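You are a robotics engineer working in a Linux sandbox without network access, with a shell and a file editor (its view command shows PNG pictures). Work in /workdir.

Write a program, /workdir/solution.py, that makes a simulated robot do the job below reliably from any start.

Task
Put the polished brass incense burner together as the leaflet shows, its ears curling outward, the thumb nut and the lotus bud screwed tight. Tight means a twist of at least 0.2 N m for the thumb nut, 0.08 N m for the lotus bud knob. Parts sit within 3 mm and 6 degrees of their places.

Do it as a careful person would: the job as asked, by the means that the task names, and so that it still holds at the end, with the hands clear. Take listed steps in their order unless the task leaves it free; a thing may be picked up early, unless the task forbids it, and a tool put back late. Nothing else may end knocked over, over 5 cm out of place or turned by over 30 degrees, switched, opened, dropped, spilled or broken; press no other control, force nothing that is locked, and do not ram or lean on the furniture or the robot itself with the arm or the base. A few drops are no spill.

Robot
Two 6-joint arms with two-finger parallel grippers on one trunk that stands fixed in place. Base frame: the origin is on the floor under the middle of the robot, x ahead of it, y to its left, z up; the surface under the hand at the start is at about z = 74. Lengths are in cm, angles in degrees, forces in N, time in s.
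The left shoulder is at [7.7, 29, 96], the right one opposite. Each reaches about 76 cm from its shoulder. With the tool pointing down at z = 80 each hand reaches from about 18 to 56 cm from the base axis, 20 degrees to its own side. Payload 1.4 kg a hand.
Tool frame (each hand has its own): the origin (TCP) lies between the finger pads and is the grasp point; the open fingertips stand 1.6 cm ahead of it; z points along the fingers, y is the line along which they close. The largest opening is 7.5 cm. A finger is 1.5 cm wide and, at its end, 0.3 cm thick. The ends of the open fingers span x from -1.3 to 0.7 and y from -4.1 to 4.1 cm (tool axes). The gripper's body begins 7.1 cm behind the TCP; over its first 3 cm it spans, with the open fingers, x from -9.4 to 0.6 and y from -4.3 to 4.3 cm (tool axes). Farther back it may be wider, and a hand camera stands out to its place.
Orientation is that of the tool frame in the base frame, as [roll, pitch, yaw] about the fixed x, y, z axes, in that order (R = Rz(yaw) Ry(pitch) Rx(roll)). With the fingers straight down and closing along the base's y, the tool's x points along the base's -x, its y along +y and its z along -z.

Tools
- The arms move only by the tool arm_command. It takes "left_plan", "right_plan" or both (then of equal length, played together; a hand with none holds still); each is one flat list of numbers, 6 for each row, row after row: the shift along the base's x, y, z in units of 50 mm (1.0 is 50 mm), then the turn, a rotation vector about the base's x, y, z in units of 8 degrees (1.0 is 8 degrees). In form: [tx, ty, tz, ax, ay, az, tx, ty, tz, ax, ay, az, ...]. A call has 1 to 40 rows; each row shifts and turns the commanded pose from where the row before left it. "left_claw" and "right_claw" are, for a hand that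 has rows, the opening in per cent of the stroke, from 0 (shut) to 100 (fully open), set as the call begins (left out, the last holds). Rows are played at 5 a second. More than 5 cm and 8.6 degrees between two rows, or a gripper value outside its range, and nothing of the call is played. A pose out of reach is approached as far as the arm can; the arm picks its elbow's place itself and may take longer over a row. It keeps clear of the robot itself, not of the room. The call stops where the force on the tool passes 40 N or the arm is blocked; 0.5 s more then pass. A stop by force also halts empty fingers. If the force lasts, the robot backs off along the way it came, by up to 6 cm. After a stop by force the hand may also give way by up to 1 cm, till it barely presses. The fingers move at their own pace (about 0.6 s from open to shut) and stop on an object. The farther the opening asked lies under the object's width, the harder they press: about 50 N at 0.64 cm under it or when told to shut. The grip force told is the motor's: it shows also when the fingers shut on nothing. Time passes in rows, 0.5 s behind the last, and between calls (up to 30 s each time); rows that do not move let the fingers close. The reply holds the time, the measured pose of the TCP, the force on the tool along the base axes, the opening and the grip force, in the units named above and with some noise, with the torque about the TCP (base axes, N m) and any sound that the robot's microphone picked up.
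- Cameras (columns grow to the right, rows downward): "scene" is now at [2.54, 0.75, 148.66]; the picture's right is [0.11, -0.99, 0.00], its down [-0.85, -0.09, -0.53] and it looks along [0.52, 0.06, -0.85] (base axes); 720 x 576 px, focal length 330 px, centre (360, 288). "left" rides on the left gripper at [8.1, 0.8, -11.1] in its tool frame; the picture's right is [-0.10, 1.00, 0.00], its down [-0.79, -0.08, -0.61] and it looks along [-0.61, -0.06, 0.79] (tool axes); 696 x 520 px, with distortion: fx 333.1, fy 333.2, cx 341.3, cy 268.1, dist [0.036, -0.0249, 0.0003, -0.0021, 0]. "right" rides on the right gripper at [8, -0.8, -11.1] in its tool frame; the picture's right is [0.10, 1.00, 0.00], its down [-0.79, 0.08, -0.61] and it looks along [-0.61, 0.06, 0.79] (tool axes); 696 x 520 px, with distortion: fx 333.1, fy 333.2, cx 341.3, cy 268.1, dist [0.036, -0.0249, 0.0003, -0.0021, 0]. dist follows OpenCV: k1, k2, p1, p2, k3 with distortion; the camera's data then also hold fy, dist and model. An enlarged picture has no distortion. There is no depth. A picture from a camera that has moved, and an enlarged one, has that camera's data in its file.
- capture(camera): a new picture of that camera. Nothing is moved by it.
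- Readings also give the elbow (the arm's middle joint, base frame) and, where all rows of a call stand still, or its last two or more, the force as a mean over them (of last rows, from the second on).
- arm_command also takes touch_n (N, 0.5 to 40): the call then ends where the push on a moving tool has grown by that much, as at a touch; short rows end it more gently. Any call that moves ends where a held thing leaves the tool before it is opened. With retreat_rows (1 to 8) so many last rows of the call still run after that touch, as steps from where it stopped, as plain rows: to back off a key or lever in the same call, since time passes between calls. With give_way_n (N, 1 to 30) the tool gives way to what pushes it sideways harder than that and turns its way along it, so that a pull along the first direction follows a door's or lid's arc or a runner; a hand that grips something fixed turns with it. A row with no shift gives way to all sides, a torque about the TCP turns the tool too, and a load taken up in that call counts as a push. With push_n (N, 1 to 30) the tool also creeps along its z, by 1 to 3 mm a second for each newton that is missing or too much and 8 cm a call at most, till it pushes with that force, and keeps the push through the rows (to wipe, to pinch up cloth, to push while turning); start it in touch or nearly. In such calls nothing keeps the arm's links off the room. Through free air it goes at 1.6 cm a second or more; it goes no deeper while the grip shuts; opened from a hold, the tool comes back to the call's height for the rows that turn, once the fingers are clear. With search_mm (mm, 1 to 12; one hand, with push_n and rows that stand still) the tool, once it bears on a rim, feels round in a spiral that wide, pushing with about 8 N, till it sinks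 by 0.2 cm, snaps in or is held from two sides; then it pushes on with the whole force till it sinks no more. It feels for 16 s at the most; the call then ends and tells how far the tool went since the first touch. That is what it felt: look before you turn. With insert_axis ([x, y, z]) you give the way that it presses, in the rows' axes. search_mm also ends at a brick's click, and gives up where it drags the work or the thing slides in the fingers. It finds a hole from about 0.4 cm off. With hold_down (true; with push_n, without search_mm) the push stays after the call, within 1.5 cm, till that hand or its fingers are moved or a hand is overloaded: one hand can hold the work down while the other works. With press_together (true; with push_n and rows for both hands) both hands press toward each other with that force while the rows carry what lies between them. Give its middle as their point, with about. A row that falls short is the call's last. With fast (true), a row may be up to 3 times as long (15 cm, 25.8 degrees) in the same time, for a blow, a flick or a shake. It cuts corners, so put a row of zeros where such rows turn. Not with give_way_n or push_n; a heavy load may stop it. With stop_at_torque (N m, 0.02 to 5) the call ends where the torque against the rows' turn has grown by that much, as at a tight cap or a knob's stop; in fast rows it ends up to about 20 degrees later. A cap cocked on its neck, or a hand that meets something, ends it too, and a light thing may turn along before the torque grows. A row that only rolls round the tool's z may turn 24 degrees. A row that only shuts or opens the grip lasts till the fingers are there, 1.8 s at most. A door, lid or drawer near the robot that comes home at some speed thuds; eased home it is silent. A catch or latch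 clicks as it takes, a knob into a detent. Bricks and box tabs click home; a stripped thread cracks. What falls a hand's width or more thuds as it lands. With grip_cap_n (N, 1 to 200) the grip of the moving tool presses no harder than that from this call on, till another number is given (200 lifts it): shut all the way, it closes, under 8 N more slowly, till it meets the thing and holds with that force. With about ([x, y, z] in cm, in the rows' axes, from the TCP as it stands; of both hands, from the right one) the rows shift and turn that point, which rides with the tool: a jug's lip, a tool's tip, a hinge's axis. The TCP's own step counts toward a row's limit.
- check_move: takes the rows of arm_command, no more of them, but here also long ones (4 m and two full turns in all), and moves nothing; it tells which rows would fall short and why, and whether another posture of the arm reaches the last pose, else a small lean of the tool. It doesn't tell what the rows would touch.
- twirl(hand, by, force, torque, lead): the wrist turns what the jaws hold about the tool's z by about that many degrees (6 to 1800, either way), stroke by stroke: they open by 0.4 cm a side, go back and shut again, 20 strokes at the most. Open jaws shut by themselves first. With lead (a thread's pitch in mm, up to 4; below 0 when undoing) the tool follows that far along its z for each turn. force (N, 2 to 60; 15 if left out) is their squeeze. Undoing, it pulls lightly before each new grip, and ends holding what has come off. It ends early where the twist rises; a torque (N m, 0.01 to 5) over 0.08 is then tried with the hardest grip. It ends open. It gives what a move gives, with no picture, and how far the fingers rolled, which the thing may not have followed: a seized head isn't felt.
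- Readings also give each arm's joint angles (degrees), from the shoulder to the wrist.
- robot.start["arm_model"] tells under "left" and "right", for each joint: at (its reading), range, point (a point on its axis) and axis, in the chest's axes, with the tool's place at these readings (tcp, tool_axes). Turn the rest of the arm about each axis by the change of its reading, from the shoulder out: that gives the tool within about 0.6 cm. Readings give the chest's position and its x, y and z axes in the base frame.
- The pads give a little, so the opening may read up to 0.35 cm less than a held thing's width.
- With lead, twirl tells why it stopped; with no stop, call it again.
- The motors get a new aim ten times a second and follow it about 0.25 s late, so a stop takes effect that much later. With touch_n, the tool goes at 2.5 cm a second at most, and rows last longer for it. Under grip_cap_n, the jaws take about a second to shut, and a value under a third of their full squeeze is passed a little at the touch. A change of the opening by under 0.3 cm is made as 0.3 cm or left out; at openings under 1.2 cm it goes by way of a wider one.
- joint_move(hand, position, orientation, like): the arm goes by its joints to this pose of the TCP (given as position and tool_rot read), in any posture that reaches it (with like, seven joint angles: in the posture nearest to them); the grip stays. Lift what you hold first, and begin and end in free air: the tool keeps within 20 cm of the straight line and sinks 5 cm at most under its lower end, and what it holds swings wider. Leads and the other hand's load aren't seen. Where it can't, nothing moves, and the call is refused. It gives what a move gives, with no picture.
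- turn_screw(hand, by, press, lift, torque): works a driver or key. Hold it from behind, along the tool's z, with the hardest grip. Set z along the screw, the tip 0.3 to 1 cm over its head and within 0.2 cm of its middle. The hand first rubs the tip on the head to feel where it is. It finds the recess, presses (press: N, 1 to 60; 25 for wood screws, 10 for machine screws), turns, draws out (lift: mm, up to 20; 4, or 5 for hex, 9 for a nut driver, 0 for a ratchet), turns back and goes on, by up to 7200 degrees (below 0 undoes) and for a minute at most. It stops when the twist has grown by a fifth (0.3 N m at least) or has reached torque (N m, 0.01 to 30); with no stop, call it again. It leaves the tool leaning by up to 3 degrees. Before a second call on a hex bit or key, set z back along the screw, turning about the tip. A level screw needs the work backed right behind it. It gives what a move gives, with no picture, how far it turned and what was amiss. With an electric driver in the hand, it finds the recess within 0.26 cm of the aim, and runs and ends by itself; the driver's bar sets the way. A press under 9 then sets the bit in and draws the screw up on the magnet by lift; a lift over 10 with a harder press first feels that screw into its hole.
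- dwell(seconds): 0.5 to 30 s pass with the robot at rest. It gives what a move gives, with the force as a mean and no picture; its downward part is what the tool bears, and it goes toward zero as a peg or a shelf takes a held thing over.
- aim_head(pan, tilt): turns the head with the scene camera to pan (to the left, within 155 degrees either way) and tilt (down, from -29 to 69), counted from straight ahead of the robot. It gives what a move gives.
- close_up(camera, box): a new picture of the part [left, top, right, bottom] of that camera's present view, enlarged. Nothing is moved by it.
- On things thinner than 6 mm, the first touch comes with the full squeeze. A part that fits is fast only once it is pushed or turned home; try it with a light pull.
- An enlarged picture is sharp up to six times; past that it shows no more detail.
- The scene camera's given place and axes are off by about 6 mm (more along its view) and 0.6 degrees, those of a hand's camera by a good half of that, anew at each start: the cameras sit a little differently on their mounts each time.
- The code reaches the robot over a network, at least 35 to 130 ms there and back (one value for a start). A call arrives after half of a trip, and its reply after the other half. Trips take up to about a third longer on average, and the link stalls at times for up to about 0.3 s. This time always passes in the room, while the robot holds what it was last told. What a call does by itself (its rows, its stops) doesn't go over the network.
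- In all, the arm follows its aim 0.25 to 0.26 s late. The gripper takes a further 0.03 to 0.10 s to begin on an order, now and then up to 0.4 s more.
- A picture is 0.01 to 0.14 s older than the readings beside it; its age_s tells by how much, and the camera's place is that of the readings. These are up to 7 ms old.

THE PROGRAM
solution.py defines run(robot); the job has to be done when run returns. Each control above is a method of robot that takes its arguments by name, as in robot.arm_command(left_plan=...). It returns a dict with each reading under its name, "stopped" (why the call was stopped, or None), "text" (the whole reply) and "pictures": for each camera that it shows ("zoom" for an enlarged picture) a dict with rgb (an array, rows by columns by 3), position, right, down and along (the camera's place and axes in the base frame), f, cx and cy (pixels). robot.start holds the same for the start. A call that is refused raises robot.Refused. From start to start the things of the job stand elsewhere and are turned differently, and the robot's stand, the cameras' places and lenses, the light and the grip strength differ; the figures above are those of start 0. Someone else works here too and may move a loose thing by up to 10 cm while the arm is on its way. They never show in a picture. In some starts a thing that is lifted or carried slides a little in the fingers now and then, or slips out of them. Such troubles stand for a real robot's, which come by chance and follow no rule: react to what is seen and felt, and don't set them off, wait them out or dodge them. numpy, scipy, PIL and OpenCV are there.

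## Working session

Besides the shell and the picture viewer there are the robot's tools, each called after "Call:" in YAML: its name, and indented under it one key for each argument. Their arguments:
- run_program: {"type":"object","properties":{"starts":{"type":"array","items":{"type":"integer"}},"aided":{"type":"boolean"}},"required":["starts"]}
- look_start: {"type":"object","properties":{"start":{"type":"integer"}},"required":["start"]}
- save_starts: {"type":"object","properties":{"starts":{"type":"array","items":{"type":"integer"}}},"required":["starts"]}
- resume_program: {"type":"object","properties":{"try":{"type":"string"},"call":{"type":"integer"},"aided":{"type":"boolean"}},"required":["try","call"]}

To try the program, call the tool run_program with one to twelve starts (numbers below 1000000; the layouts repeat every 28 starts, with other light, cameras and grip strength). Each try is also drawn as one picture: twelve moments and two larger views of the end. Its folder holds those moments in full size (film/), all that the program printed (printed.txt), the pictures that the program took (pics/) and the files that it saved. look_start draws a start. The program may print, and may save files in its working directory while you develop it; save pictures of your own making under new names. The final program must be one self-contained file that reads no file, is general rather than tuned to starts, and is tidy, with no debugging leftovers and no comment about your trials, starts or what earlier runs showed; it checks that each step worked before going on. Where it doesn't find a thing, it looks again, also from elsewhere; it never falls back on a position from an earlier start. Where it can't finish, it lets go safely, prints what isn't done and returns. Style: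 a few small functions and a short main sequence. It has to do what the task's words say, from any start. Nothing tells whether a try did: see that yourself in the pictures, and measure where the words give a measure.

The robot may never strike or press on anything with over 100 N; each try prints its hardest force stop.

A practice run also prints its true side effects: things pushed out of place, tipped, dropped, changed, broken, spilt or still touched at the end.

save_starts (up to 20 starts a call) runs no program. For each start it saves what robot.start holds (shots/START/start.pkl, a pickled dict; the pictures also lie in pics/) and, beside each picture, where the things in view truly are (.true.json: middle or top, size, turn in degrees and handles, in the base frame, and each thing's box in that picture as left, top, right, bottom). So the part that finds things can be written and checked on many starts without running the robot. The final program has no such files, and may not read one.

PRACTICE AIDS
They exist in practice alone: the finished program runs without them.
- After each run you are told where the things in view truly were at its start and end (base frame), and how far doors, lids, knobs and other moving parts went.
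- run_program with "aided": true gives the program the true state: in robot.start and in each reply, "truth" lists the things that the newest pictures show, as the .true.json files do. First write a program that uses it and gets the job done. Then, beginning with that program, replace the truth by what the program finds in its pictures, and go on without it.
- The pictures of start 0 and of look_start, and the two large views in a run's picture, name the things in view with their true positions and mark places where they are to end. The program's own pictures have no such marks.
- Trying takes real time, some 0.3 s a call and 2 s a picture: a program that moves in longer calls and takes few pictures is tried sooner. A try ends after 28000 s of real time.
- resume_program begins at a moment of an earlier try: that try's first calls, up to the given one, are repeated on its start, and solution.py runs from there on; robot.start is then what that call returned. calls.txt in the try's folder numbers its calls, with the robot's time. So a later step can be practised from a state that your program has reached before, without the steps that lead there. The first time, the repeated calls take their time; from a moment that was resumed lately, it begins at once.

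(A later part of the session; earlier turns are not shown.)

```bash
cd /workdir; cat src/e_plan.py src/f_job.py
```

```text
# Planning grasps

STROKE = 190  # degrees that a part is screwed at one grip
PITCH, THREAD = 0.1, 0.7  # of both threads: a turn, and how high a part sits on its stud before it takes
Plan = namedtuple("Plan", "merit effort regrips hand start take grasp goal")


def opening(part):
    return part.width + 2.2


def handiness(hand, part, poses, grasps, back, up, slack=0):
    """How easily the hand holds the part at each pose (rows) by each grasp (columns), and draws back or goes up from there
    by so much. 1 is ample, below 0 it can't. The fingers may reach below the part by the slack."""
    tools = poses[:, None] @ grasps
    foot = (poses[:, 2, :3] @ part.mesh.cloud.T).min(1) + poses[:, 2, 3] - slack
    corners = np.concatenate(fingers(opening(part))).reshape(-1, 3)
    merit = np.minimum(1.2, 4 * ((tools[..., 2, :3] @ corners.T).min(-1) + tools[..., 2, 3] - foot[:, None]))
    merit[(tools[..., 2, 2] > 0) | (norm(tools[..., :3, 3] - hand.base, axis=-1) > 78)] = -1
    for T in (tools, backed(tools, back), *[raised(tools, up)] * (up > 0)):
        if (merit > 0).any():
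            merit[merit > 0] = np.minimum(merit[merit > 0], hand.ease(T[merit > 0]))
    return merit


def seat_handiness(hand, part, seats):
    """The same at the seats. There the wrist keeps to its own side, away from the other hand, and a part that is
    screwed is held from straight above, at the start of a stroke."""
    tools = seats[:, None] @ part.grasps
    inward = -np.sign(hand.base[1]) * (tools[..., 1, :3] @ hand.hub + tools[..., 1, 3] - seats[:, None, 1, 3])
    merit = np.minimum(handiness(hand, part, seats, part.grasps, 3, part.entry + 2), (8 - inward) / 3)
    if part.twist:
        roll = hand.joints(tools.reshape(-1, 4, 4))[:, 5].reshape(merit.shape)
        merit[(part.grasps[:, 2, 2] > -0.999) | (np.abs(np.degrees(roll) + STROKE / 2) > 8)] = -1
    return merit


def roomiest(hand, tree, points, tools, merit, effort, ample):
    """Of the tool poses, the best in merit less effort, once the clearance there and on the way in counts too.
    Gives (merit, effort, index)."""
    best = (-1, 9, 0)
    for i in np.argsort(effort - merit):
        if merit[i] > max(0, best[0] - best[1] + effort[i]):
            room = min(hand.clearance(tree, points, backed(tools[i], back)) - margin for back, margin in ((0, 0.3), (5.5, 1.2))) / ample
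            best = max(best, (min(merit[i], room), effort[i], i), key=lambda b: b[0] - b[1])
    return best


def best_grasp(hand, part, tree, goals, worth, regrips):
    """The hand's best plan to take the part to one of the goals, given their worth for each grasp."""
    starts = np.array(spun(part.T, part.symmetry))
    skew = norm(part.takes[:, :3, 1] - part.grasps[:, :3, 1], axis=1)
    first = np.minimum(handiness(hand, part, starts, part.takes, 5.5, 0), 1.2 / (1 + 4 * skew))
    wide, narrow = hand.cloud(opening(part)), hand.cloud(part.width + 0.8)
    points, ample = (wide, 2.3) if regrips else (narrow[narrow[:, 2] < -0.5], 0.6)
    best, bound = Plan(-1, 0, regrips, hand, None, None, None, None), np.minimum(first.max(0), worth.max(0))
    leaning, way = 0.2 * (part.grasps[:, 2, 2] + 1), 0.008 * (regrips > 0) * norm(goals[:, :3, 3] - part.middle(), axis=1)
    for j in np.argsort(leaning - bound)[:300]:
        if bound[j] > max(0, best.merit - best.effort + leaning[j]):
            picks, ends = starts @ part.takes[j], goals @ part.grasps[j]
            a = roomiest(hand, tree, wide, picks, first[:, j], 0.1 * np.abs(hand.joints(picks) - hand.aim).sum(1), 1.0)
            b = roomiest(hand, tree, points, ends, worth[:, j], way + 0.05 * np.abs(hand.joints(ends)[:, 4:]).sum(1), ample)
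            plan = Plan(min(a[0], b[0]), a[1] + b[1] + leaning[j], regrips, hand, starts[a[2]], part.takes[j], part.grasps[j], goals[b[2]])
            if plan.merit > 0 and (best.grasp is None or plan.merit - plan.effort > best.merit - best.effort):
                best = plan
    return best


def lay_downs(part, tree, spots):
    """Poses on bare table in which the part can be set down."""
    rests = [T for rotation in part.lays for T in resting(part.shape, rotation, range(0, 360, 20))]
    return np.array([pose(spot) @ T for spot in spots if tree.query(spot)[0] > 5 + part.shape.size / 2 for T in rests])


def settled(part, T):
    """The pose that the part comes to rest in when it is let go on the table at T."""
    rests = [R for mesh, rotation, _ in part.rests if mesh is part.shape for R in resting(mesh, rotation, range(0, 360, 5))]
    return pose([*apply(T, part.shape.middle)[:2], TABLE]) @ min(rests, key=lambda R: norm((R - T)[:3, :3]))


def nearest_lay_down(hand, tree, spots):
    """The nearest pose on bare table in which the hand can set down what it holds."""
    part, places = hand.held, lay_downs(hand.held, tree, spots)
    effort = 0.1 * np.abs(hand.joints(places @ hand.grasp) - hand.aim).sum(1)
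    for slack in (0, 1, 2.5):
        merit = handiness(hand, part, raised(places, slack), hand.grasp[None], 5.5, 0, slack)[:, 0]
        merit, _, best = roomiest(hand, tree, hand.cloud(opening(part)), raised(places, slack) @ hand.grasp, merit, effort, 2.3)
        if merit > 0.2:
            return places[best]
    raise Trouble(f"there is no room to set the {part.name} down")


def settable(part, poses):
    """Whether the part can go to its seat from each of the poses: a slot's direction shows only from above."""
    return (poses[..., 2, 2] > 0.8) | (part.symmetry is not BOTH)


def best_plan(part, hands, free, tree, seats, spots):
    """The next grasp for one of the free hands. It takes the part to a seat or, where that is too awkward,
    to a place on the table from which either hand gets it there with the fewest new grips."""
    worth = {hand: seat_handiness(hand, part, seats) for hand in hands}
    plans = [best_grasp(hand, part, tree, seats, worth[hand] * settable(part, part.T), 0) for hand in free]
    places = lay_downs(part, tree, spots)
    if max(plan.merit for plan in plans) < 0.45 and len(places):
        holds = {hand: handiness(hand, part, places, part.grasps, 5.5, 0) for hand in hands}
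        for regrips in (1, 2, 3):
            value = np.max([np.minimum(holds[hand], worth[hand].max(0)).max(1) for hand in hands], axis=0)
            value *= settable(part, places) | (regrips > 1)
            worth = {hand: np.minimum(holds[hand], value[:, None]) for hand in hands}
            plans += [best_grasp(hand, part, tree, places, worth[hand], regrips) for hand in free]
            if max(plan.merit for plan in plans) > 0.6:
                break
    plan = max(plans, key=lambda p: min(p.merit, 0.7) - 0.25 * p.regrips - 0.3 * p.effort - 9 * (p.grasp is None))
    dbg('plan', part.name, [round(float(p.merit), 2) for p in plans], plan.hand.side, plan.regrips, *([] if plan.grasp is None else [np.degrees(plan.hand.joints(T @ plan.grasp)).round().astype(int) for T in (plan.start, plan.goal)] + [plan.goal[:3, 3].round(), plan.goal[:3, 2].round(1)]))  # dbg
    if plan.grasp is None:
        raise Trouble(f"the {part.name} can't be reached")
    return plan


# The job

WORK = pose([28.3, -8.5, TABLE], turn(Z, 116))  # the plinth's pose at which the hands reach every seat
TRIES = [np.r_[shift * turn(Z, way) @ X, 0, 0, np.radians(yaw)]  # steps from a seat at which a part is let down in turn
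         for shift, way, yaw in ((0, 0, 0), (0.04, 0, 0), (0.16, 116, 4), (0.16, 296, -4), (0.16, 26, -4), (0.16, 206, 4))]


def aimed(place, yaw, lean=0):
    """The tool pointing down at a place, leaning forward along the yaw."""
    return pose(place, turn(Z, yaw) @ turn(Y, -lean) @ DOWN)


def levelled(T, height):
    return pose([*T[:2, 3], height], turn(Z, np.degrees(np.arctan2(T[1, 0], T[0, 0]))))


class Job:
    def __init__(self, robot):
        self.robot, self.parts = robot, burner()
        self.hands = [Hand(robot, side) for side in ("left", "right")]
        self.plinth, self.built, self.holders, self.spots = self.parts[0], [], [], []
        self.placed = None  # once the part in work has been let go on the burner: the hand, and the seat on the part's base

    def other(self, hand):
        return self.hands[hand is self.hands[0]]

    def around(self, *but):
        return [body for body in self.parts + self.holders if body.T is not None and body not in but]

    def obstacles(self, but, *points):
        return cKDTree(np.concatenate([np.zeros((1, 3)), *points, *[body.cloud() for body in self.around(but)]]))

    def on_burner(self, T):
        return bool(self.built) and T is not None and norm((T - self.plinth.T)[:2, 3]) < 9 and T[2, 3] > TABLE + 1.5

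    def seats(self, part):
        """The poses that the part may end in."""
        if part is self.plinth:
            return np.array([WORK])
        taken = [p.T[:3, 3] for p in self.built if p.shape.size == part.shape.size]
        seats = [T @ part.seat for T in spun(part.base.T, ROUND if part.symmetry is ROUND else BOTH)]
        return np.array([T for T in seats if all(norm(T[:3, 3] - p) > 3 for p in taken)])

    def plan(self, part, free):
        return best_plan(part, self.hands, free, self.obstacles(part), self.seats(part), self.spots)

    # Moving through the air

    def travel(self, hand, goal):
        """Goes to the goal by the joints, in an arch high enough to clear what stands on the table."""
        other = self.other(hand)
        tree, points = self.obstacles(hand.held, apply(other.pose(), other.cloud(other.gap))), hand.cloud(hand.gap)
        t = np.linspace(0, 1, 21)
        share = np.clip(1.3 * t - 0.15, 0, 1)[:, None]
        level = [hand.tool(q) for q in (1 - share) * hand.angles(hand.pose()) + share * hand.angles(goal)]
        enough = min(2.5, *[0.8 * hand.clearance(tree, points, T) for T in (level[0], goal)])
        paths = []
        for height in (0, 3, 6, 9, 12, 16):
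            arch = [raised(T, height * min(1, 5 * s, 5 - 5 * s)) for T, s in zip(level, t)]
            arch = [hand.tool(np.clip(hand.angles(T), *LIMITS)) for T in arch[1:-1]] + [goal]
            room = min(min(hand.clearance(tree, points, T), apply(T, points)[:, 2].min() - TABLE - 0.5) for T in arch[1:-2])
            paths.append((min(enough, room) - height / 1000, arch))
        dbg('travel', hand.side, goal[:3, 3], np.degrees(hand.joints(goal)).round(), [round(float(p[0]), 1) for p in paths], level=2)  # dbg
        hand.move(max(paths, key=lambda path: path[0])[1], 2.5 if hand.held else 4)

    def park(self, hand, elsewhere=False):
        """Takes the hand out of the head's sight of the table."""
        side = np.sign(hand.base[1])
        T = aimed([16, 56 * side, 102], 68 * side) if elsewhere else aimed([26, 44 * side, 98], 30 * side)
        if norm(difference(hand.pose(), T)[:3]) > 6:
            self.travel(hand, T)

    def lookout(self, hand, lean=45):
        """The hand's pose beside the burner in which its camera looks across at it."""
        side, middle = np.sign(hand.base[1]), (self.plinth.T if self.built else WORK)[:3, 3]
        poses = [about(middle, turn(Z, -side * swing)) @ aimed(middle + [4, 22 * side, 21], -93 * side, lean) for swing in within(30)]
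        return poses[np.argmax(np.minimum(hand.ease(np.array(poses)), 0.7) - np.abs(within(30)) / 100)]

    def watch(self, hand, lean=45):
        T = self.lookout(hand, lean)
        if norm(difference(hand.pose(), T) * [1, 1, 1, 10, 10, 10]) > 4.5:
            self.travel(hand, T)
            hand.grip(7.5)

    # Seeing

    def find_burner(self, view, mask):
        """Finds the burner, as far as it is built, and moves what is on it along."""
        parts = self.built + [part for part in self.parts if part not in self.built and self.placed and self.on_burner(part.T)]
        local = [inv(self.plinth.T) @ part.T for part in parts]
        whole = Mesh(*[apply(T, stack) for T, part in zip(local, self.built) for stack in part.shape.stacks])
        _, found = find(view, mask, [(whole, UP, ROUND)], Body(whole, self.plinth.T))
        if found is not None:
            found = min(spun(levelled(found, TABLE), BOTH), key=lambda T: norm(difference(T, self.plinth.T)))
            dbg('burner', dd(self.plinth.T, found))  # dbg
            for T, part in zip(local, parts):
                part.T = found @ T
        for part in parts:
            mask[silhouette(view, part, 0.5)] = 0

    def survey(self, elsewhere=False):
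        """Finds the burner and the loose parts from the head."""
        for hand in self.hands:
            self.park(hand, elsewhere)
        view = head_view(self.robot)
        mask, self.spots = brass(view), bare_spots(view)
        if self.built:
            self.find_burner(view, mask)
        loose = [part for part in self.parts if part not in self.built]
        for part in sorted(loose, key=lambda p: (-max(p.shape.breadth, 3), p is loose[0])):
            mesh, T = find(view, mask, part.rests, part)
            if T is not None or not self.on_burner(part.T):
                part.mesh, part.T = mesh, T
        dbg_view('survey', [view], self.around())  # dbg
        dbg('survey', len(self.spots), [(p.name[:6], None if p.T is None else p.middle().round().tolist() + [round(float(p.T[2, 2]), 2)]) for p in self.parts if p not in self.built])  # dbg

    def search(self, part):
        """Looks with each hand's camera for a part that the head doesn't see."""
        for hand in self.hands:
            if part.T is None:
                self.park(self.other(hand))
                self.watch(hand, 20)
                view = hand.picture(apply(WORK, [(0, 0, 0), (-3, -6, 0)]), 15)
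                if self.built:
                    register(view, self.built, [], 3)
                mask = brass(view)
                for body in self.around():
                    mask[silhouette(view, body, 0.6)] = 0
                part.mesh, part.T = find(view, mask, part.rests, part)
                dbg_view('search', [view], self.around())  # dbg
        if part.T is None:
            raise Trouble(f"the {part.name} is not in sight")

    def look(self, hand, part, radius=3.5):
        """Finds a standing part, and with it the hand's own true pose, in the hand's picture."""
        view = hand.picture(part.cloud(), radius)
        others = [body for body in self.around(part) if norm(body.middle() - part.middle()) < 14]
        register(view, [part], others, radius)
        if part.symmetry is BOTH and settable(part, part.T):
            part.T = likeliest(view, part, spun(part.T, within(85)), [view.fingers], 0.1)[0]
        loose = {view: doubt(1, 1, 2, 2), part: doubt(0.2, 0.2, 5 if part.base else 0.2, 5)}
        shown = fit([view], [part], loose, [view.fingers, *others], (10, 6, 4, 2.5)).share
        dbg_view('look ' + part.name, [view], [part], others)  # dbg
        dbg('look', part.name, round(shown, 2), 'jump', dd(hand.pose(), view.fingers.T), 'part', part.middle(), part.T[:3, 2], dbg_truth(self, part))  # dbg
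        if shown < 0.56:
            raise Trouble(f"the {part.name} is not where it was")
        hand.learn(view)

    def observe(self, hand, part, radius):
        """Finds the part, held over the burner or standing on it, in the pictures of both hands."""
        helper, before = self.other(hand), hand.pose()
        if hand.held:
            hand.check_grip(part)
            part.T = before @ inv(hand.grasp)
        points = np.concatenate([part.cloud(), part.base.cloud()])
        own = hand.picture(points, radius)
        side = helper.picture(points if part.symmetry is ROUND else np.concatenate([points, self.plinth.cloud()]), radius)
        built = sorted(self.built, key=lambda body: body is not part.base)
        burner = [Body(body.mesh, body.T) for body in built]
        seen = Body(part.mesh, part.T)
        match = locate(own, side, seen, burner, bool(hand.held), radius)
        seen.name = part.name  # dbg
        dbg_view('observe ' + part.name, [own, side], [seen, *burner], [own.fingers])  # dbg
        dbg('observe', match.of_views, match.of_bodies[:2], 'jump', dd(before, own.fingers.T), 'slid', dd(inv(hand.grasp), inv(own.fingers.T) @ seen.T) if hand.held else '')  # dbg
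        if match.of_views.min() < 0.52 or match.of_bodies[0] < 0.4:
            raise Trouble(f"the {part.name} is not seen where it should be")
        for body, fitted in zip([part, *built], [seen, *burner]):
            body.T = fitted.T
        hand.learn(own)
        helper.learn(side)
        if hand.held:
            hand.grasp = inv(part.T) @ hand.pose()

    # Taking and setting down

    def pick(self, part):
        """Grips the part with the hand that is better placed. Gives the plan."""
        self.search(part)
        plan = self.plan(part, self.hands)
        hand = plan.hand
        self.park(self.other(hand))
        hand.grip(opening(part))
        for _ in range(4):
            self.travel(hand, backed(plan.start @ plan.take, 5.5))
            self.look(hand, part)
            plan = self.plan(part, [hand])
            off = difference(hand.pose(), backed(plan.start @ plan.take, 5.5))
            if norm(off[:3]) < 2.5 and norm(off[3:]) < 0.25:
                break
        else:
            raise Trouble(f"the hand doesn't come to rest over the {part.name}")
        part.T = plan.start
        hand.reach(backed(part.T @ plan.take, 2.5), 0.4)
        self.look(hand, part, 1.2)
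        hand.reach(part.T @ plan.take, 0.2)
        hand.grip(0)
        dbg('grip', part.name, hand.gap, hand.reply[hand.side + '_gripper_force'], dd(part.T @ plan.take, hand.pose()))  # dbg
        hand.check_grip(part)
        if part.mesh is not part.shape:
            self.holders.append(Body(Mesh(HOLDER), part.T))
        part.mesh = part.shape
        hand.take(part, plan.grasp)
        return plan

    def lift(self, hand, height):
        hand.move(hand.line(raised(hand.pose(), height)), 1)
        dbg('lift', hand.gap, np.degrees(hand.droop - hand.empty_droop))  # dbg
        hand.check_grip(hand.held)

    def release(self, hand):
        """Lets go of a part that has come to rest, and draws back."""
        part, T = hand.held, hand.pose()
        part.T = T @ inv(hand.grasp)
        hand.unload()
        hand.move([T], gain=0)
        hand.grip(part.width + 1.2)
        hand.move(hand.line(backed(hand.pose(), 5.5)), 1.5)

    def sink(self, hand, seat, depth):
        """Lets the held part straight down till it is depth cm over the seat, or till it catches. Gives its height."""
        above, step = hand.height(seat), np.clip(hand.held.entry / 3, 0.6, 1.2) if depth >= 0 else 1.2
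        while True:
            goal = max(above - step, depth - 0.4)
            hand.move(hand.line(raised(seat, goal) @ hand.grasp), 0.25, gain=0)
            above = hand.height(seat)
            dbg('   sink', round(goal, 2), dd(seat, hand.pose() @ inv(hand.grasp)), hand.gap)  # dbg
            if above < depth + 0.1 or above > goal + 0.55 * step:
                return above

    def put_down(self, hand, goal):
        """Sets the held part down on the table."""
        part = hand.held
        self.park(self.other(hand))
        self.travel(hand, raised(goal @ hand.grasp, 3))
        self.sink(hand, goal, -3)
        self.release(hand)
        part.T = settled(part, part.T)
        self.look(hand, part, 2.5)

    def let_go(self, hand):
        """Leaves the hand empty and drawn back. What it still holds is set down on the table first."""
        part = hand.held
        if part and hand.holds(part) and part.lays:
            self.lift(hand, 2 + part.entry * self.on_burner(hand.pose() @ inv(hand.grasp)))
            self.put_down(hand, nearest_lay_down(hand, self.obstacles(part), self.spots))
        elif part and hand.holds(part):
            self.release(hand)
        elif part or hand.gap < 7:
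            if part:
                hand.unload()
            hand.grip(min(7.5, hand.gap + 1.5))
            hand.move(hand.line(backed(hand.pose(), 3)), 1.5, gain=0)

    def fetch(self, part):
        """Gets the part into a hand in a grasp that suits its seat, setting it down and gripping anew on the way if need be."""
        for _ in range(6):
            plan = self.pick(part)
            self.lift(plan.hand, 4 + part.entry * self.on_burner(part.T))
            if plan.regrips == 0:
                return plan
            self.put_down(plan.hand, plan.goal)
        raise Trouble(f"no grip on the {part.name} suits its seat")

    # Building

    def plinth_miss(self):
        """How far the plinth is from its working place, 10 degrees counting as 1.5 cm."""
        self.search(self.plinth)
        self.plinth.T = min(spun(levelled(self.plinth.T, TABLE), BOTH), key=lambda T: norm(difference(T, WORK)))
        return norm(difference(self.plinth.T, WORK) * [1, 1, 0, 0, 0, 9])

    def drag(self, hand, goal):
        """Takes the tool to the goal, aiming beyond it by as much as its load holds it back."""
        lag = np.zeros(3)
        for _ in range(3):
            hand.move(hand.line(pose(lag) @ goal), 1.2, gain=0)
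            lag = np.clip(lag + 0.7 * (goal - hand.pose())[:3, 3] * [1, 1, 0], -3, 3)
        dbg('drag', dd(goal, hand.pose()), lag)  # dbg

    def bring_plinth(self):
        """Slides the plinth to where both hands reach over it, bearing most of its weight."""
        for allowed in (1.5, 2.2, 2.8):
            if self.plinth_miss() < allowed:
                return
            hand, start = self.pick(self.plinth).hand, self.plinth.T
            for T in (pose([WORK[0, 3], *start[1:3, 3]], start[:3, :3]), WORK):
                self.drag(hand, T @ hand.grasp)
            self.release(hand)
            self.survey()
        if self.plinth_miss() > 3:
            raise Trouble("the plinth doesn't get to where the hands reach over it")

    def align(self, hand, seat):
        """Brings the held part just over its seat."""
        part = hand.held
        goal = raised(seat, part.entry + 0.7)
        for _ in range(4):
            hand.reach(goal @ hand.grasp, 0.15)
            self.observe(hand, part, 1.2)
            miss = difference(part.T, goal)
            dbg('   miss', miss[:3], np.degrees(miss[3:]))  # dbg
            if norm(miss[:3]) < 0.4 and norm(miss[3:]) < 0.04:
                return
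        raise Trouble(f"the {part.name} doesn't stay over its place")

    def feel_in(self, hand, seat):
        """Lets the held part down into its seat, or onto the start of its thread. Where it catches, it is rubbed round
        lightly, then lifted a little and tried beside."""
        part, depth, above = hand.held, THREAD * (hand.held.twist > 0), hand.held.entry - 0.15
        for T in (nudged(seat, step) for step in TRIES):
            hand.reach(raised(T, above + 0.35) @ hand.grasp, 0.1)
            above = self.sink(hand, T, depth)
            if above > depth + 0.12:
                hand.rub(raised(T, above) @ hand.grasp)
                dbg('   rub', dd(seat, hand.pose() @ inv(hand.grasp)))  # dbg
                self.sink(hand, T, depth)
            self.observe(hand, part, 0.8)
            dbg('   seated', dd(seat, part.T), dbg_truth(self, part))  # dbg
            above = hand.height(seat)
            if norm((part.T - seat)[:2, 3]) > 0.6:
                break
            if above < depth + min(0.35, (part.entry - depth) / 2):
                return
        raise Trouble(f"the {part.name} doesn't go in")

    def sweep(self, hand, part, seat):
        """Turns the hand over the seat to learn what keeps it on the thread's axis through a stroke.
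        Gives the joint aims for an angle of the stroke, a height over the seat and a push."""
        stations, extra = (STROKE, STROKE / 2, 0), []
        for angle in stations:
            T = raised(spun(seat, [-angle])[0], part.entry + 1.5)
            hand.move([T @ hand.grasp])
            self.observe(hand, part, 1.5)
            extra.append(hand.aim_for(T @ hand.grasp) - hand.angles(T @ hand.grasp))
        grasp, extra = hand.grasp, np.polyfit(stations, extra, 2)

        def aim(angle, height, press=0):
            T = raised(spun(seat, [-angle])[0], height) @ grasp
            return hand.angles(T) + np.polyval(extra, angle) + hand.bearing(T, apply(inv(grasp), 0 * Z), -press)
        return aim

    def stroke(self, hand, part, aim, height, degrees, twist):
        """Grips, presses and turns. Gives how far it turned before the twist stopped it."""
        press = part.press if height < THREAD / 2 else LIGHT
        hand.play([aim(0, height)] * 4, gap=0)
        hand.check_grip(part)
        hand.play([aim(0, height, share * press) for share in (0.4, 0.8, 1)])
        angles = np.linspace(0, degrees, int(degrees / 7.2) + 1)
        if hand.play([aim(angle, height, press) for angle in angles], stop_at_torque=twist):
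            degrees = min(degrees - 1, degrees - np.degrees(aim(degrees, height) - hand.aim)[5])
        dbg('   stroke', round(height, 2), round(degrees), hand.reply[hand.side + '_ft_force'], hand.reply[hand.side + '_torque'], hand.gap, dbg_truth(self, part))  # dbg
        hand.play([aim(degrees, height)] * 2)
        return degrees

    def swing_back(self, hand, part, aim, height, degrees):
        """Lets go after a stroke and turns back, over the part."""
        hand.play([aim(degrees, height + up) for up in (0, 0, 0, 0.9, 1.8)], gap=part.width + 1.2)
        hand.play([aim(angle, height + 1.8) for angle in np.linspace(degrees, 0, int(abs(degrees) / 18) + 2)], fast=True)

    def screw(self, hand, part, seat, aim):
        """Turns the part down its thread till its twist stops two strokes running, then gives it a firm last turn."""
        stops, height = 0, max(0, (part.T - seat)[2, 3])
        for count in range(1, 25):
            if not hand.holds(part):
                hand.settle([aim(0, height + up) for up in (1.8, 1.2, 0.6, 0)])
            degrees = self.stroke(hand, part, aim, height, *((45, 1.5 * part.twist) if stops == 2 else (STROKE, part.twist)))
            self.swing_back(hand, part, aim, height, degrees)
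            height = max(0, height - PITCH * degrees / 360)
            part.T = raised(seat, height)
            if stops == 2:
                return hand.move(hand.line(backed(hand.pose(), 3.5)), 1.5)
            stops = stops + 1 if degrees < (60 if stops else STROKE) else 0
            if count % 7 == 0:
                self.observe(hand, part, 1)
                height = max(0, (part.T - seat)[2, 3])
                dbg('   height', dd(seat, part.T))  # dbg
                if height > THREAD - 0.15:
                    raise Trouble(f"the {part.name} doesn't go down its thread")
        raise Trouble(f"the {part.name} doesn't get tight")

    def confirm(self, hand, part, seat):
        """Checks that the part, let go, sits in its seat."""
        self.observe(hand, part, 1.5)
        miss, self.placed = difference(seat, part.T), None
        dbg('   confirm', dd(seat, part.T), dbg_truth(self, part))  # dbg
        if norm(miss[:2]) > 0.6 or miss[2] > 0.3 or norm(miss[3:5]) > 0.12:
            raise Trouble(f"the {part.name} doesn't sit in its place")
        part.T = levelled(part.T, part.T[2, 3])

    def approach(self, hand, part, seat):
        self.travel(hand, raised(seat, part.entry + 2.5) @ hand.grasp)
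        self.watch(self.other(hand))
        self.observe(hand, part, 4)

    def insert(self, hand, part, seat):
        """Puts the held part in its seat, or on the start of its thread. Gives the aims for its strokes."""
        for tries_left in (2, 1, 0):
            try:
                self.approach(hand, part, seat)
                aim = self.sweep(hand, part, seat) if part.twist else None
                self.align(hand, seat)
                self.feel_in(hand, seat)
                return aim
            except Trouble as trouble:
                dbg('AGAIN', trouble)  # dbg
                if not (tries_left and hand.holds(part)):
                    raise trouble
                self.lift(hand, max(1, part.entry + 2 - hand.height(seat)))

    def install(self, part):
        plan = self.fetch(part)
        hand, seat = plan.hand, plan.goal
        aim = self.insert(hand, part, seat)
        self.placed = hand, inv(part.base.T) @ seat
        if part.twist:
            hand.unload()
            self.screw(hand, part, seat, aim)
        else:
            self.release(hand)
        self.confirm(hand, part, seat)

    def resume(self, part):
        """Goes on with a part that has been let go on the burner. If one like it lies on the table, that is taken next."""
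        placed = hand, _ = self.placed
        seat = part.base.T @ placed[1]
        if not self.on_burner(part.T):
            self.placed, part.mesh, part.T = None, part.shape, seat
        hand.grip(opening(part))
        self.approach(hand, part, seat)
        if part.twist and norm((part.T - seat)[:3, 3]) < THREAD + 0.1:
            self.placed = placed
            self.screw(hand, part, seat, self.sweep(hand, part, seat))
        self.confirm(hand, part, seat)
```

```bash
cd /workdir; cat src/d_arm.py src/d_b_sight.py src/g_run.py src/x_dbg.py
```

```text
# The arms

STIFFNESS = np.array([80, 80, 80, 10, 10, 10])  # N m a radian
PLAY = np.radians([0.3, 0.8, 0.65, 0.6, 0.5, 0.5])  # how far friction lets each joint rest from its aim
LIMITS = np.radians([[-130, -80, 12, -70, -85, -116], [130, 110, 158, 101, 85, 116]])
FADE = np.array([2.3, -2.0, 1.75, -1.5, 1.25, -1.0, 0.8, -0.55, 0.3, 0])
PALM = Mesh(*[box(10, 8.6, z, z + 1.95, -4.4) for z in (-11, -9.05)], *[box(7, 7, z, z + 3, -4.4) for z in (-20, -17, -14)],
            box(4, 4.6, -14, -9.7, 8.4), box(6, 3, -13, -10, 3.5))
CORNERS = np.array([(x, side * y, z) for side in (-1, 1) for x, y, z in ((-9.4, 4.3, -7.1), (10.4, 2.3, -9.7), (10.4, 2.3, -14),
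                                                                         (-7.9, 3.5, -20), (-0.9, 3.5, -20))])
TIPS = np.array([(x, side * y, z) for side in (-1, 1) for x, y, z in ((0, 2.8, 1.5), (-9, 5, -5.7))])
PLATFORM = (16, 85.5)  # x and z of the top front edge of what the arms stand on


class Trouble(Exception):
    """A step that didn't work."""


class Linkage:
    """An arm's geometry. Its angles (radians): heading, shoulder, elbow, wrist pitch, wrist yaw and roll."""

    def __init__(self, start, side):
        model = start["arm_model"][side]
        p, axis = np.array(model["point"]) + start["chest position"], np.array(model["axis"][6])
        hub = p[6] + axis * ((p[5] - p[6]) @ axis)
        tool = pose(np.add(model["tcp"], start["chest position"]), np.transpose(model["tool_axes"]))
        self.base, self.hub = np.r_[p[0, :2], p[1, 2]], apply(inv(tool), hub)
        self.lengths = norm(np.diff([self.base, p[1], p[3], p[4], hub], axis=0), axis=1)

    def tool(self, q):
        T = pose(self.base)
        for axis, angle, link in zip((Z, Y, Y, Y, X, Z), q, (*np.array([X, Z, Z, Z]) * self.lengths[:, None], 0 * Z, -self.hub)):
            T = T @ pose(rotation=turn(axis, np.degrees(angle))) @ pose(link)
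        return T

    def angles(self, T):
        """The angles for one pose or for a stack of them."""
        offset, upper, fore, wrist = self.lengths
        x, y, z = np.moveaxis(T[..., :3, :3] @ self.hub + T[..., :3, 3] - self.base, -1, 0)
        heading = np.arctan2(y, x)
        facing = Rot.from_rotvec(heading[..., None] * Z).inv() * Rot.from_matrix(T[..., :3, :3])
        pitch, yaw, roll = np.moveaxis(facing.as_euler("YXZ"), -1, 0)
        pitch = pitch % (2 * np.pi)
        r, z = np.hypot(x, y) - offset - wrist * np.sin(pitch), z - wrist * np.cos(pitch)
        elbow = np.arccos(np.clip((r * r + z * z - upper ** 2 - fore ** 2) / (2 * upper * fore), -1, 1))
        shoulder = np.arctan2(r, z) - np.arctan2(fore * np.sin(elbow), upper + fore * np.cos(elbow))
        return np.stack([heading, shoulder, elbow, pitch - shoulder - elbow, yaw, roll], -1)

    def forearm(self, T):
        """Points along the middle of the forearm and of the wrist."""
        q = self.angles(T)
        pitches = np.cumsum(q[1:4])
        r, z = np.cumsum(self.lengths[1:] * [np.sin(pitches), np.cos(pitches)], axis=1) + [[self.lengths[0]], [0]]
        elbow, wrist, hub = self.base + np.c_[r * np.cos(q[0]), r * np.sin(q[0]), z]
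        return np.r_[np.linspace(elbow, wrist, 7), np.linspace(wrist, hub, 3)]

    def clearance(self, tree, points, T):
        """How far points of the tool's frame, and the forearm, stay from the points in the tree, up to 4 cm."""
        return min(4, tree.query(apply(T, points), distance_upper_bound=4)[0].min(),
                   tree.query(self.forearm(T), distance_upper_bound=8)[0].min() - 4)

    def jacobian(self, q):
        T = self.tool(q)
        return np.array([difference(T, self.tool(q + 1e-4 * e)) / 1e-4 for e in np.eye(6)]).T


class Hand(Linkage):
    """An arm with its gripper and camera. Poses given to it and by it are true ones, as the cameras see them."""

    def __init__(self, robot, side):
        super().__init__(robot.start, side)
        self.robot, self.side, self.lens = robot, side, robot.start["pictures"][side]
        self.note(robot.start)
        self.mount = inv(self.read) @ View(self.lens).read
        self.aim, self.droop, self.error = self.angles(self.read), np.zeros(6), np.zeros(6)
        self.held, self.grasp, self.empty_droop = None, None, np.zeros(6)

    def note(self, reply):
        self.read = pose(reply[self.side + "_position"],
                         Rot.from_euler("xyz", reply[self.side + "_tool_rot"], degrees=True).as_matrix())
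        self.gap, self.reply = reply[self.side + "_finger_gap"], reply

    def facing(self, T):
        return Rot.from_rotvec(self.angles(T)[..., :1] * Z)

    def offset(self, T, read, sign):
        """T moved by the error of the readings, which turns with the arm's heading."""
        shift, twist = (self.facing(read).apply(sign * e) for e in np.split(self.error, 2))
        T = T.copy()
        T[..., :3, 3] += shift
        T[..., :3, :3] = Rot.from_rotvec(twist).as_matrix() @ T[..., :3, :3]
        return T

    def pose(self):
        return self.offset(self.read, self.read, 1)

    def joints(self, T):
        """The joint readings at which the tool is truly at T."""
        return self.angles(self.offset(T, self.offset(T, self.offset(T, T, -1), -1), -1))

    def ease(self, T):
        """How far the poses are from the arm's limits, from the table and from the robot's own platform; 1 is ample."""
        q = np.stack([self.angles(T), self.joints(T)])
        room = np.degrees(np.minimum(q - LIMITS[0] - np.radians([0, 0, 12, 0, 0, 0]), LIMITS[1] - q)).min((0, -1))
        x, y, z = np.moveaxis(T[..., :3, :3] @ np.r_[TIPS, CORNERS].T + T[..., :3, 3:], -2, 0)
        away = np.hypot(x - self.base[0], y - self.base[1]).min(-1)
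        above = np.maximum(x - PLATFORM[0], z - PLATFORM[1]).min(-1)
        return np.min([room / 12, z[..., len(TIPS):].min(-1) - TABLE - 0.7, (away - 12) / 4, (above - 1) / 2], axis=0)

    def cloud(self, gap):
        """Points on the gripper and on what it holds, in the tool's frame."""
        load = [apply(inv(self.grasp), self.held.shape.cloud)] if self.held else []
        return np.concatenate([Mesh(*fingers(gap)).cloud, PALM.cloud, *load])

    def bearing(self, T, point, load):
        """What the joint aims need on top to bear a load (N) that hangs at a point of the tool's frame."""
        return self.jacobian(self.joints(T)).T @ np.r_[Z, np.cross(T[:3, :3] @ point, Z)] * load / 100 / STIFFNESS

    def aim_for(self, T):
        """The joint aims that bring the tool to T under its load."""
        extra = self.bearing(T, apply(inv(self.grasp), self.held.shape.middle), self.held.weight) if self.held else 0
        return np.clip(self.joints(T) + self.droop + extra, *LIMITS)

    def shake(self, q):
        """A step of every joint through its friction, signed so that the tool stays nearly still."""
        steps = PLAY * (np.indices([2] * 6).reshape(6, -1).T * 2 - 1)[32:]
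        return steps[norm(steps @ self.jacobian(q)[:3].T, axis=1).argmin()]

    def call(self, control, **arguments):
        try:
            self.note(getattr(self.robot, control)(**arguments))
        except self.robot.Refused as refusal:
            raise Trouble(f"the {self.side} arm refused a move ({refusal})")

    def play(self, aims, gap=None, **options):
        """Plays joint aims, one a row, the fingers going to the gap. Tells whether an asked-for stop ended it."""
        if gap is not None:
            options[self.side + "_claw"] = float(np.clip(gap / 0.075, 0, 100))
        path = [self.aim]
        for q in np.clip(aims, *LIMITS):
            step = norm(difference(self.tool(path[-1]), self.tool(q)).reshape(2, 3), axis=1) / [4.5, np.radians(8.2)]
            path += list(np.linspace(path[-1], q, int(step.max() / (3 if "fast" in options else 1)) + 2)[1:])
        for first in range(1, len(path), 40):
            batch = path[first:first + 40]
            tools = [self.tool(q) for q in (self.aim, *batch)]
            rows = np.array([difference(A, B) for A, B in zip(tools, tools[1:])]) / np.repeat([5, np.radians(8)], 3)
            self.call("arm_command", **{self.side + "_plan": rows.ravel().tolist()}, **options)
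            self.aim = self.angles(self.read) if self.reply["stopped"] else batch[-1]
            dbg_reply(self)  # dbg
            if self.reply["stopped"] and "torque" not in self.reply["stopped"]:
                raise Trouble(f"the {self.side} arm was {self.reply['stopped']}")
            if self.reply["stopped"]:
                return True
        return False

    def paced(self, poses, step):
        """Joint aims along the poses that start and end gently, at most step cm apart."""
        aims = np.array([self.aim, *map(self.aim_for, poses)])
        tools = [self.tool(q) for q in aims]
        moves = np.array([difference(A, B) for A, B in zip(tools, tools[1:])])
        way = np.cumsum(np.r_[0, np.maximum(norm(moves[:, :3], axis=1) / step, np.degrees(norm(moves[:, 3:], axis=1)) / 7) + 1e-6])
        count = int(way[-1]) + 4
        speed = np.minimum(1, np.minimum(np.arange(1, count + 1), np.arange(count, 0, -1)) / 3)
        return np.array([np.interp(np.cumsum(speed) / speed.sum() * way[-1], way, q) for q in aims.T]).T

    def settle(self, aims):
        """Plays the aims and shakes the joints loose at the last."""
        self.play([*aims, *(aims[-1] + FADE[:, None] * self.shake(aims[-1]))])

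    def move(self, poses, step=2.5, gain=1.0):
        """Goes along the poses. That share of what it then misses the last by is learnt as droop."""
        self.settle(self.paced(poses, step))
        miss = np.clip(self.joints(poses[-1]), *LIMITS) - self.angles(self.read)
        if gain and np.abs(miss).max() > np.radians(6):
            dbg('held up', np.degrees(miss), np.degrees(self.aim), self.reply[self.side + '_ft_force'], self.read[:3, 3])  # dbg
            raise Trouble(f"the {self.side} arm is held up on its way")
        self.droop = np.clip(self.droop + gain * miss, -0.045, 0.045)

    def height(self, seat):
        """How far the held part is over the seat."""
        return (self.pose() @ inv(self.grasp) - seat)[2, 3]

    def line(self, T):
        start = self.pose()
        return [nudged(start, t * difference(start, T)) for t in (0.25, 0.5, 0.75, 1)]

    def reach(self, T, within=0.1, step=1.5):
        for gain in (0.8, 0.5, 0.4):
            self.move(self.line(T), step, gain)
            if norm(difference(self.pose(), T) * [1, 1, 0.5, 6, 6, 6]) < within:
                break

    def rub(self, T, radius=0.5, press=2):
        """Presses the held part lightly down and goes round the pose in a spiral that ends in its middle."""
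        ways, push = np.sqrt(np.r_[0, np.linspace(0, 1, 28), 0]), self.bearing(T, inv(self.grasp)[:3, 3], -press)
        self.settle([self.aim_for(pose(radius * way * turn(Z, 1080 * way) @ X) @ T) + push for way in ways])

    def grip(self, gap):
        self.play([self.aim] * 5, gap)

    def holds(self, part):
        return -0.45 < self.gap - part.width < 0.4 and self.reply[self.side + "_gripper_force"] > 10

    def check_grip(self, part):
        if not self.holds(part):
            self.call("dwell", seconds=1)
        if not self.holds(part):
            dbg('no grip', self.gap, self.reply[self.side + "_gripper_force"], self.reply[self.side + "_ft_force"])  # dbg
            raise Trouble(f"the {part.name} is not in the fingers")

    def take(self, part, grasp):
        self.held, self.grasp, self.empty_droop = part, grasp, self.droop.copy()

    def unload(self):
        self.held, self.droop = None, self.empty_droop

    def picture(self, points, margin):
        """An enlarged picture that holds the points, with margin cm round them."""
        local = apply(inv(self.pose() @ self.mount), points)
        size, f = np.array(self.lens["rgb"].shape[1::-1]), self.lens["f"]
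        uv = np.clip(f * local[:, :2] / np.maximum(local[:, 2:], 3) + [self.lens["cx"], self.lens["cy"]], 0, size)
        scale = f / local[:, 2].mean()
        half = size * np.clip((np.maximum(np.ptp(uv, axis=0) / 2 + margin * scale, 5.5 * scale) / size).max(), 1 / 12, 0.5)
        middle = np.clip((uv.min(0) + uv.max(0)) / 2, half, size - half)
        view = View(self.robot.close_up(camera=self.side, box=np.r_[middle - half, middle + half].astype(int).tolist())["pictures"]["zoom"])
        view.T = self.pose() @ self.mount
        view.fingers = Rider(view, Mesh(*fingers(self.gap)), self.pose())
        view.gap = self.gap  # dbg
        return view

    def learn(self, view):
        """Takes the error of the readings from a view whose true pose has been found."""
        self.error = self.facing(self.read).inv().apply(difference(self.read, view.fingers.T).reshape(2, 3)).ravel()

    def calibrate(self):
        """Finds where the camera sits on the gripper, from its picture of the open fingers."""
        view = self.picture(apply(self.pose(), [(0, -3, -1), (0, 3, 1)]), 2.5)
        body = Body(view.fingers.mesh)
        body.T = likeliest(view, body, [pose(d * view.T[:3, 2]) @ self.pose() for d in np.arange(-1, 1.1, 0.25)], (), 1.2)[0]
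        if fit([view], [body], {body: doubt(0.3, 0.3, 0.3, 0.3)}, (), (8, 5, 3)).share > 0.6:
            self.mount = inv(body.T) @ view.T
        dbg('calibrate', self.side, (inv(self.pose()) @ body.T)[:3, 3])  # dbg


# Seeing from the hands

LEEWAY = doubt(1, 1, 3, 3)  # of a hand view's pose


def shifted(view, bodies, others, starts, radius):
    """The view's poses, each shifted to where the bodies' edges match best, the likeliest first."""
    view.T, tries = starts[len(starts) // 2], []
    edges = outline(view, bodies, others)
    for view.T in starts:
        score, shift = best_shift(view, bodies[0], edges, radius)
        tries.append((score, pose(-shift) @ view.T))
    return [T for _, T in sorted(tries, key=lambda t: -t[0])]


def register(view, bodies, others, radius, side=None, load=None):
    """Finds a hand view's true pose from bodies whose places are known, and from its hand's load as a side view shows it."""
    start, others, steps = view.T, [view.fingers, *others], np.linspace(-1, 1, 7) * radius
    carried = [Body(load.mesh, load.T)] if load else []

    def guesses():
        turns = [about(bodies[0].middle(), turn(Z, 2.5 * a) @ turn(start[:3, 0], 1.2 * b)) for a in steps for b in steps[::3]]
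        starts = [T @ pose(0.65 * d * start[:3, 2]) @ start for T in turns for d in steps]
        yield from shifted(view, bodies, [load] * len(carried) + others, starts, radius)[:4]
        if load:
            ray = unit(carried[0].middle() - side.T[:3, 3])
            _, shift = best_shift(side, carried[0], outline(side, carried, bodies), radius)
            yield from shifted(view, bodies, [load, *others], [pose(shift + 0.6 * d * ray) @ start for d in steps], 0.1 * radius)[:2]

    best_fit(*(([view, side], [load, *bodies]) if load else ([view], bodies)), view, guesses(), LEEWAY, others, (20, 12, 6, 3))


def see_held(view, part):
    """Finds how the part lies in the fingers, which it may have slid or swung in."""
    pads, start = view.fingers.T @ pose(PAD * Z), part.T

    def guesses():
        swings = [pads @ pose(rotation=turn(Y, angle)) @ inv(pads) @ start for angle in (0, -7, 7, -15, 15)]
        yield from likeliest(view, part, [raised(T, -drop) for T in swings for drop in (0, 0.7, 1.4)], [view.fingers], 1)[:3]

    best_fit([view], [part], part, guesses(), doubt(0.3, 0.3, 4, 4), [view.fingers], (14, 8, 4))
    return Rider(view, part.mesh, part.T)


def locate(own, side, part, burner, held, radius):
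    """Finds the true poses of a part at the burner and of the views of both hands. The burner's first body stays where it is."""
    register(side, burner, [own.fingers, part], max(radius, 2.5))
    if held:
        load = see_held(own, part)
        register(own, burner, [], radius, side, load)
        part.T = load.T
    else:
        register(own, [*burner, part], [], radius)
    loose = {own: LEEWAY, side: LEEWAY, part: doubt(0.3, 0.3, 3, 3), **{body: doubt(0.1, 0.1, 0.5, 2) for body in burner[1:]}}
    return fit([own, side], [part, *burner], loose, [own.fingers, side.fingers], (14, 8, 4, 2.5))


def build(job, part):
    """Puts one part in its place, with a fresh look and a new try after each step that fails. Tells whether it worked."""
    for attempt in range(8):
        try:
            if attempt:
                for hand in job.hands:
                    job.let_go(hand)
                job.survey(elsewhere=attempt % 3 == 2)
            if part is job.plinth:
                job.bring_plinth()
            elif job.placed:
                job.resume(part)
            else:
                job.install(part)
            job.built.append(part)
            checkpoint(job, part.name.replace(' ', '_'))  # dbg
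            return True
        except Trouble as trouble:
            print(f"Trying again: {trouble}.")
            dbg('TROUBLE', trouble)  # dbg
    return False


def clear_hands(job):
    for hand in job.hands:
        for step in (job.let_go, job.park):
            try:
                step(hand)
            except Trouble as trouble:
                print(f"While drawing back, {trouble}.")


def run(robot):
    job = Job(robot)
    job.survey()
    for hand in job.hands:
        hand.calibrate()
    checkpoint(job, 'survey')  # dbg
    for part in job.parts:
        if not build(job, part):
            break
    clear_hands(job)
    undone = [part.name for part in job.parts if part not in job.built]
    print("Not in place: " + ", ".join(undone) + "." if undone else "The incense burner is put together.")


import time as _time, pickle as _pickle
np.set_printoptions(suppress=True, linewidth=220, precision=2)
_N = [0]; _LOG = open('log.txt', 'w'); _T0 = _time.time(); _CALLS = [0]
def dd(A, B):
    d = difference(A, B); return np.r_[d[:3], np.degrees(d[3:])]
def dbg(*a, level=1):
    print(f'[{_CALLS[0]} {_time.time()-_T0:.0f}s]', *a, file=_LOG, flush=True) if level == 1 else print('      .', *a, file=_LOG, flush=True)
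def dbg_reply(hand):
    r = hand.reply
    odd = [k for k in r if not k.startswith(('left', 'right', 'chest', 'head')) and k not in ('stopped', 'text', 'time_s', 'truth', 'pictures')]
    if odd or r['stopped']: dbg('REPLY', r['stopped'], [(k, r[k]) for k in odd])
def dbg_view(tag, views, bodies, others=()):
    ims = []
    for view in views:
        im = view.rgb.astype(np.uint8); o = [*bodies, *others] + ([view.fingers] if hasattr(view, 'fingers') else [])
        for b in bodies:
            P, D = visible(view, b, o, 400)
            if len(P) < 1: continue
            for p, _, oo, ss in zip(*nearest_edges(view, b, P, D, 2.5)):
                cv2.circle(im, tuple(np.round(p * 16).astype(int).tolist()), 14, (0, 255, 255) if abs(oo) < 1.5 and ss > .3 else (255, 0, 255), -1, cv2.LINE_AA, 4)
        ims.append(im[::-1, ::-1] if hasattr(view, 'fingers') else im)
    _N[0] += 1; name = f"d{_N[0]:03d}_{tag.replace(' ', '_')}"
    h = min(len(i) for i in ims); cv2.imwrite(name + '.jpg', np.hstack([i[:h] for i in ims])[..., ::-1], [1, 88])
    _pickle.dump(dict(call=_CALLS[0], views=[(v.T, v.read, v.f, v.centre, v.call, (v.fingers.T, v.gap) if hasattr(v, 'fingers') else None) for v in views], bodies=[(getattr(b, 'name', None) or _NAMES.get(len(b.mesh.faces), ''), b.T) for b in bodies]), open(name + '.pkl', 'wb'))
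class _Counted:
    def __init__(s, r): s._r = r
    def __getattr__(s, k):
        f = getattr(s._r, k)
        if k in ('start', 'Refused'): return f
        def g(**a):
            _CALLS[0] += 1; return f(**a)
        return g
_vi = View.__init__
def _view_init(s, p): _vi(s, p); s.call = _CALLS[0]
View.__init__ = _view_init
def checkpoint(job, name):
    st = dict(call=_CALLS[0], built=[p.name for p in job.built], parts=[(p.T, [r[0] for r in p.rests].index(p.mesh) if p.mesh is not p.shape else -1) for p in job.parts], holders=[b.T for b in job.holders], spots=job.spots,
              hands=[{k: (v.name if isinstance(v, Part) else v) for k, v in h.__dict__.items() if k not in ('robot', 'reply', 'lens')} for h in job.hands],
              lens=[{k: (v if k != 'rgb' else v.shape) for k, v in h.lens.items()} for h in job.hands])
    _pickle.dump(st, open(f'ck_{name}.pkl', 'wb')); dbg('CHECKPOINT', name, 'call', _CALLS[0])
def restore(robot, st):
    job = Job.__new__(Job); job.robot, job.parts = robot, burner(); by = {p.name: p for p in job.parts}; job.plinth = job.parts[0]; job.placed = None; _CALLS[0] = st['call']
    for p, (T, h) in zip(job.parts, st['parts']):
        p.T = T; p.mesh = p.shape if h < 0 else p.rests[h][0]
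    job.built = [by[n] for n in st['built']]; job.holders = [Body(Mesh(HOLDER), T) for T in st['holders']]; job.spots = st['spots']; job.hands = []
    for d, lens in zip(st['hands'], st['lens']):
        h = Hand.__new__(Hand); h.__dict__.update(d); h.robot = robot; h.lens = {**lens, 'rgb': np.zeros(lens['rgb'])}; h.held = by.get(h.held); job.hands.append(h)
    return job
_NAMES = {len(p.shape.faces): p.name for p in burner()}
def dbg_truth(job, part):
    if 'truth' not in job.robot.start: return ''
    t = job.robot.capture(camera='right')['truth']; f = lambda n: min([x for x in t if n in x['name']], key=lambda x: norm(x['centre'] - part.middle()), default=None)
    return [x and (x['centre'], x['tilt'], x['yaw']) for x in (f(part.name.split()[-1]), f(part.base.name))]
```

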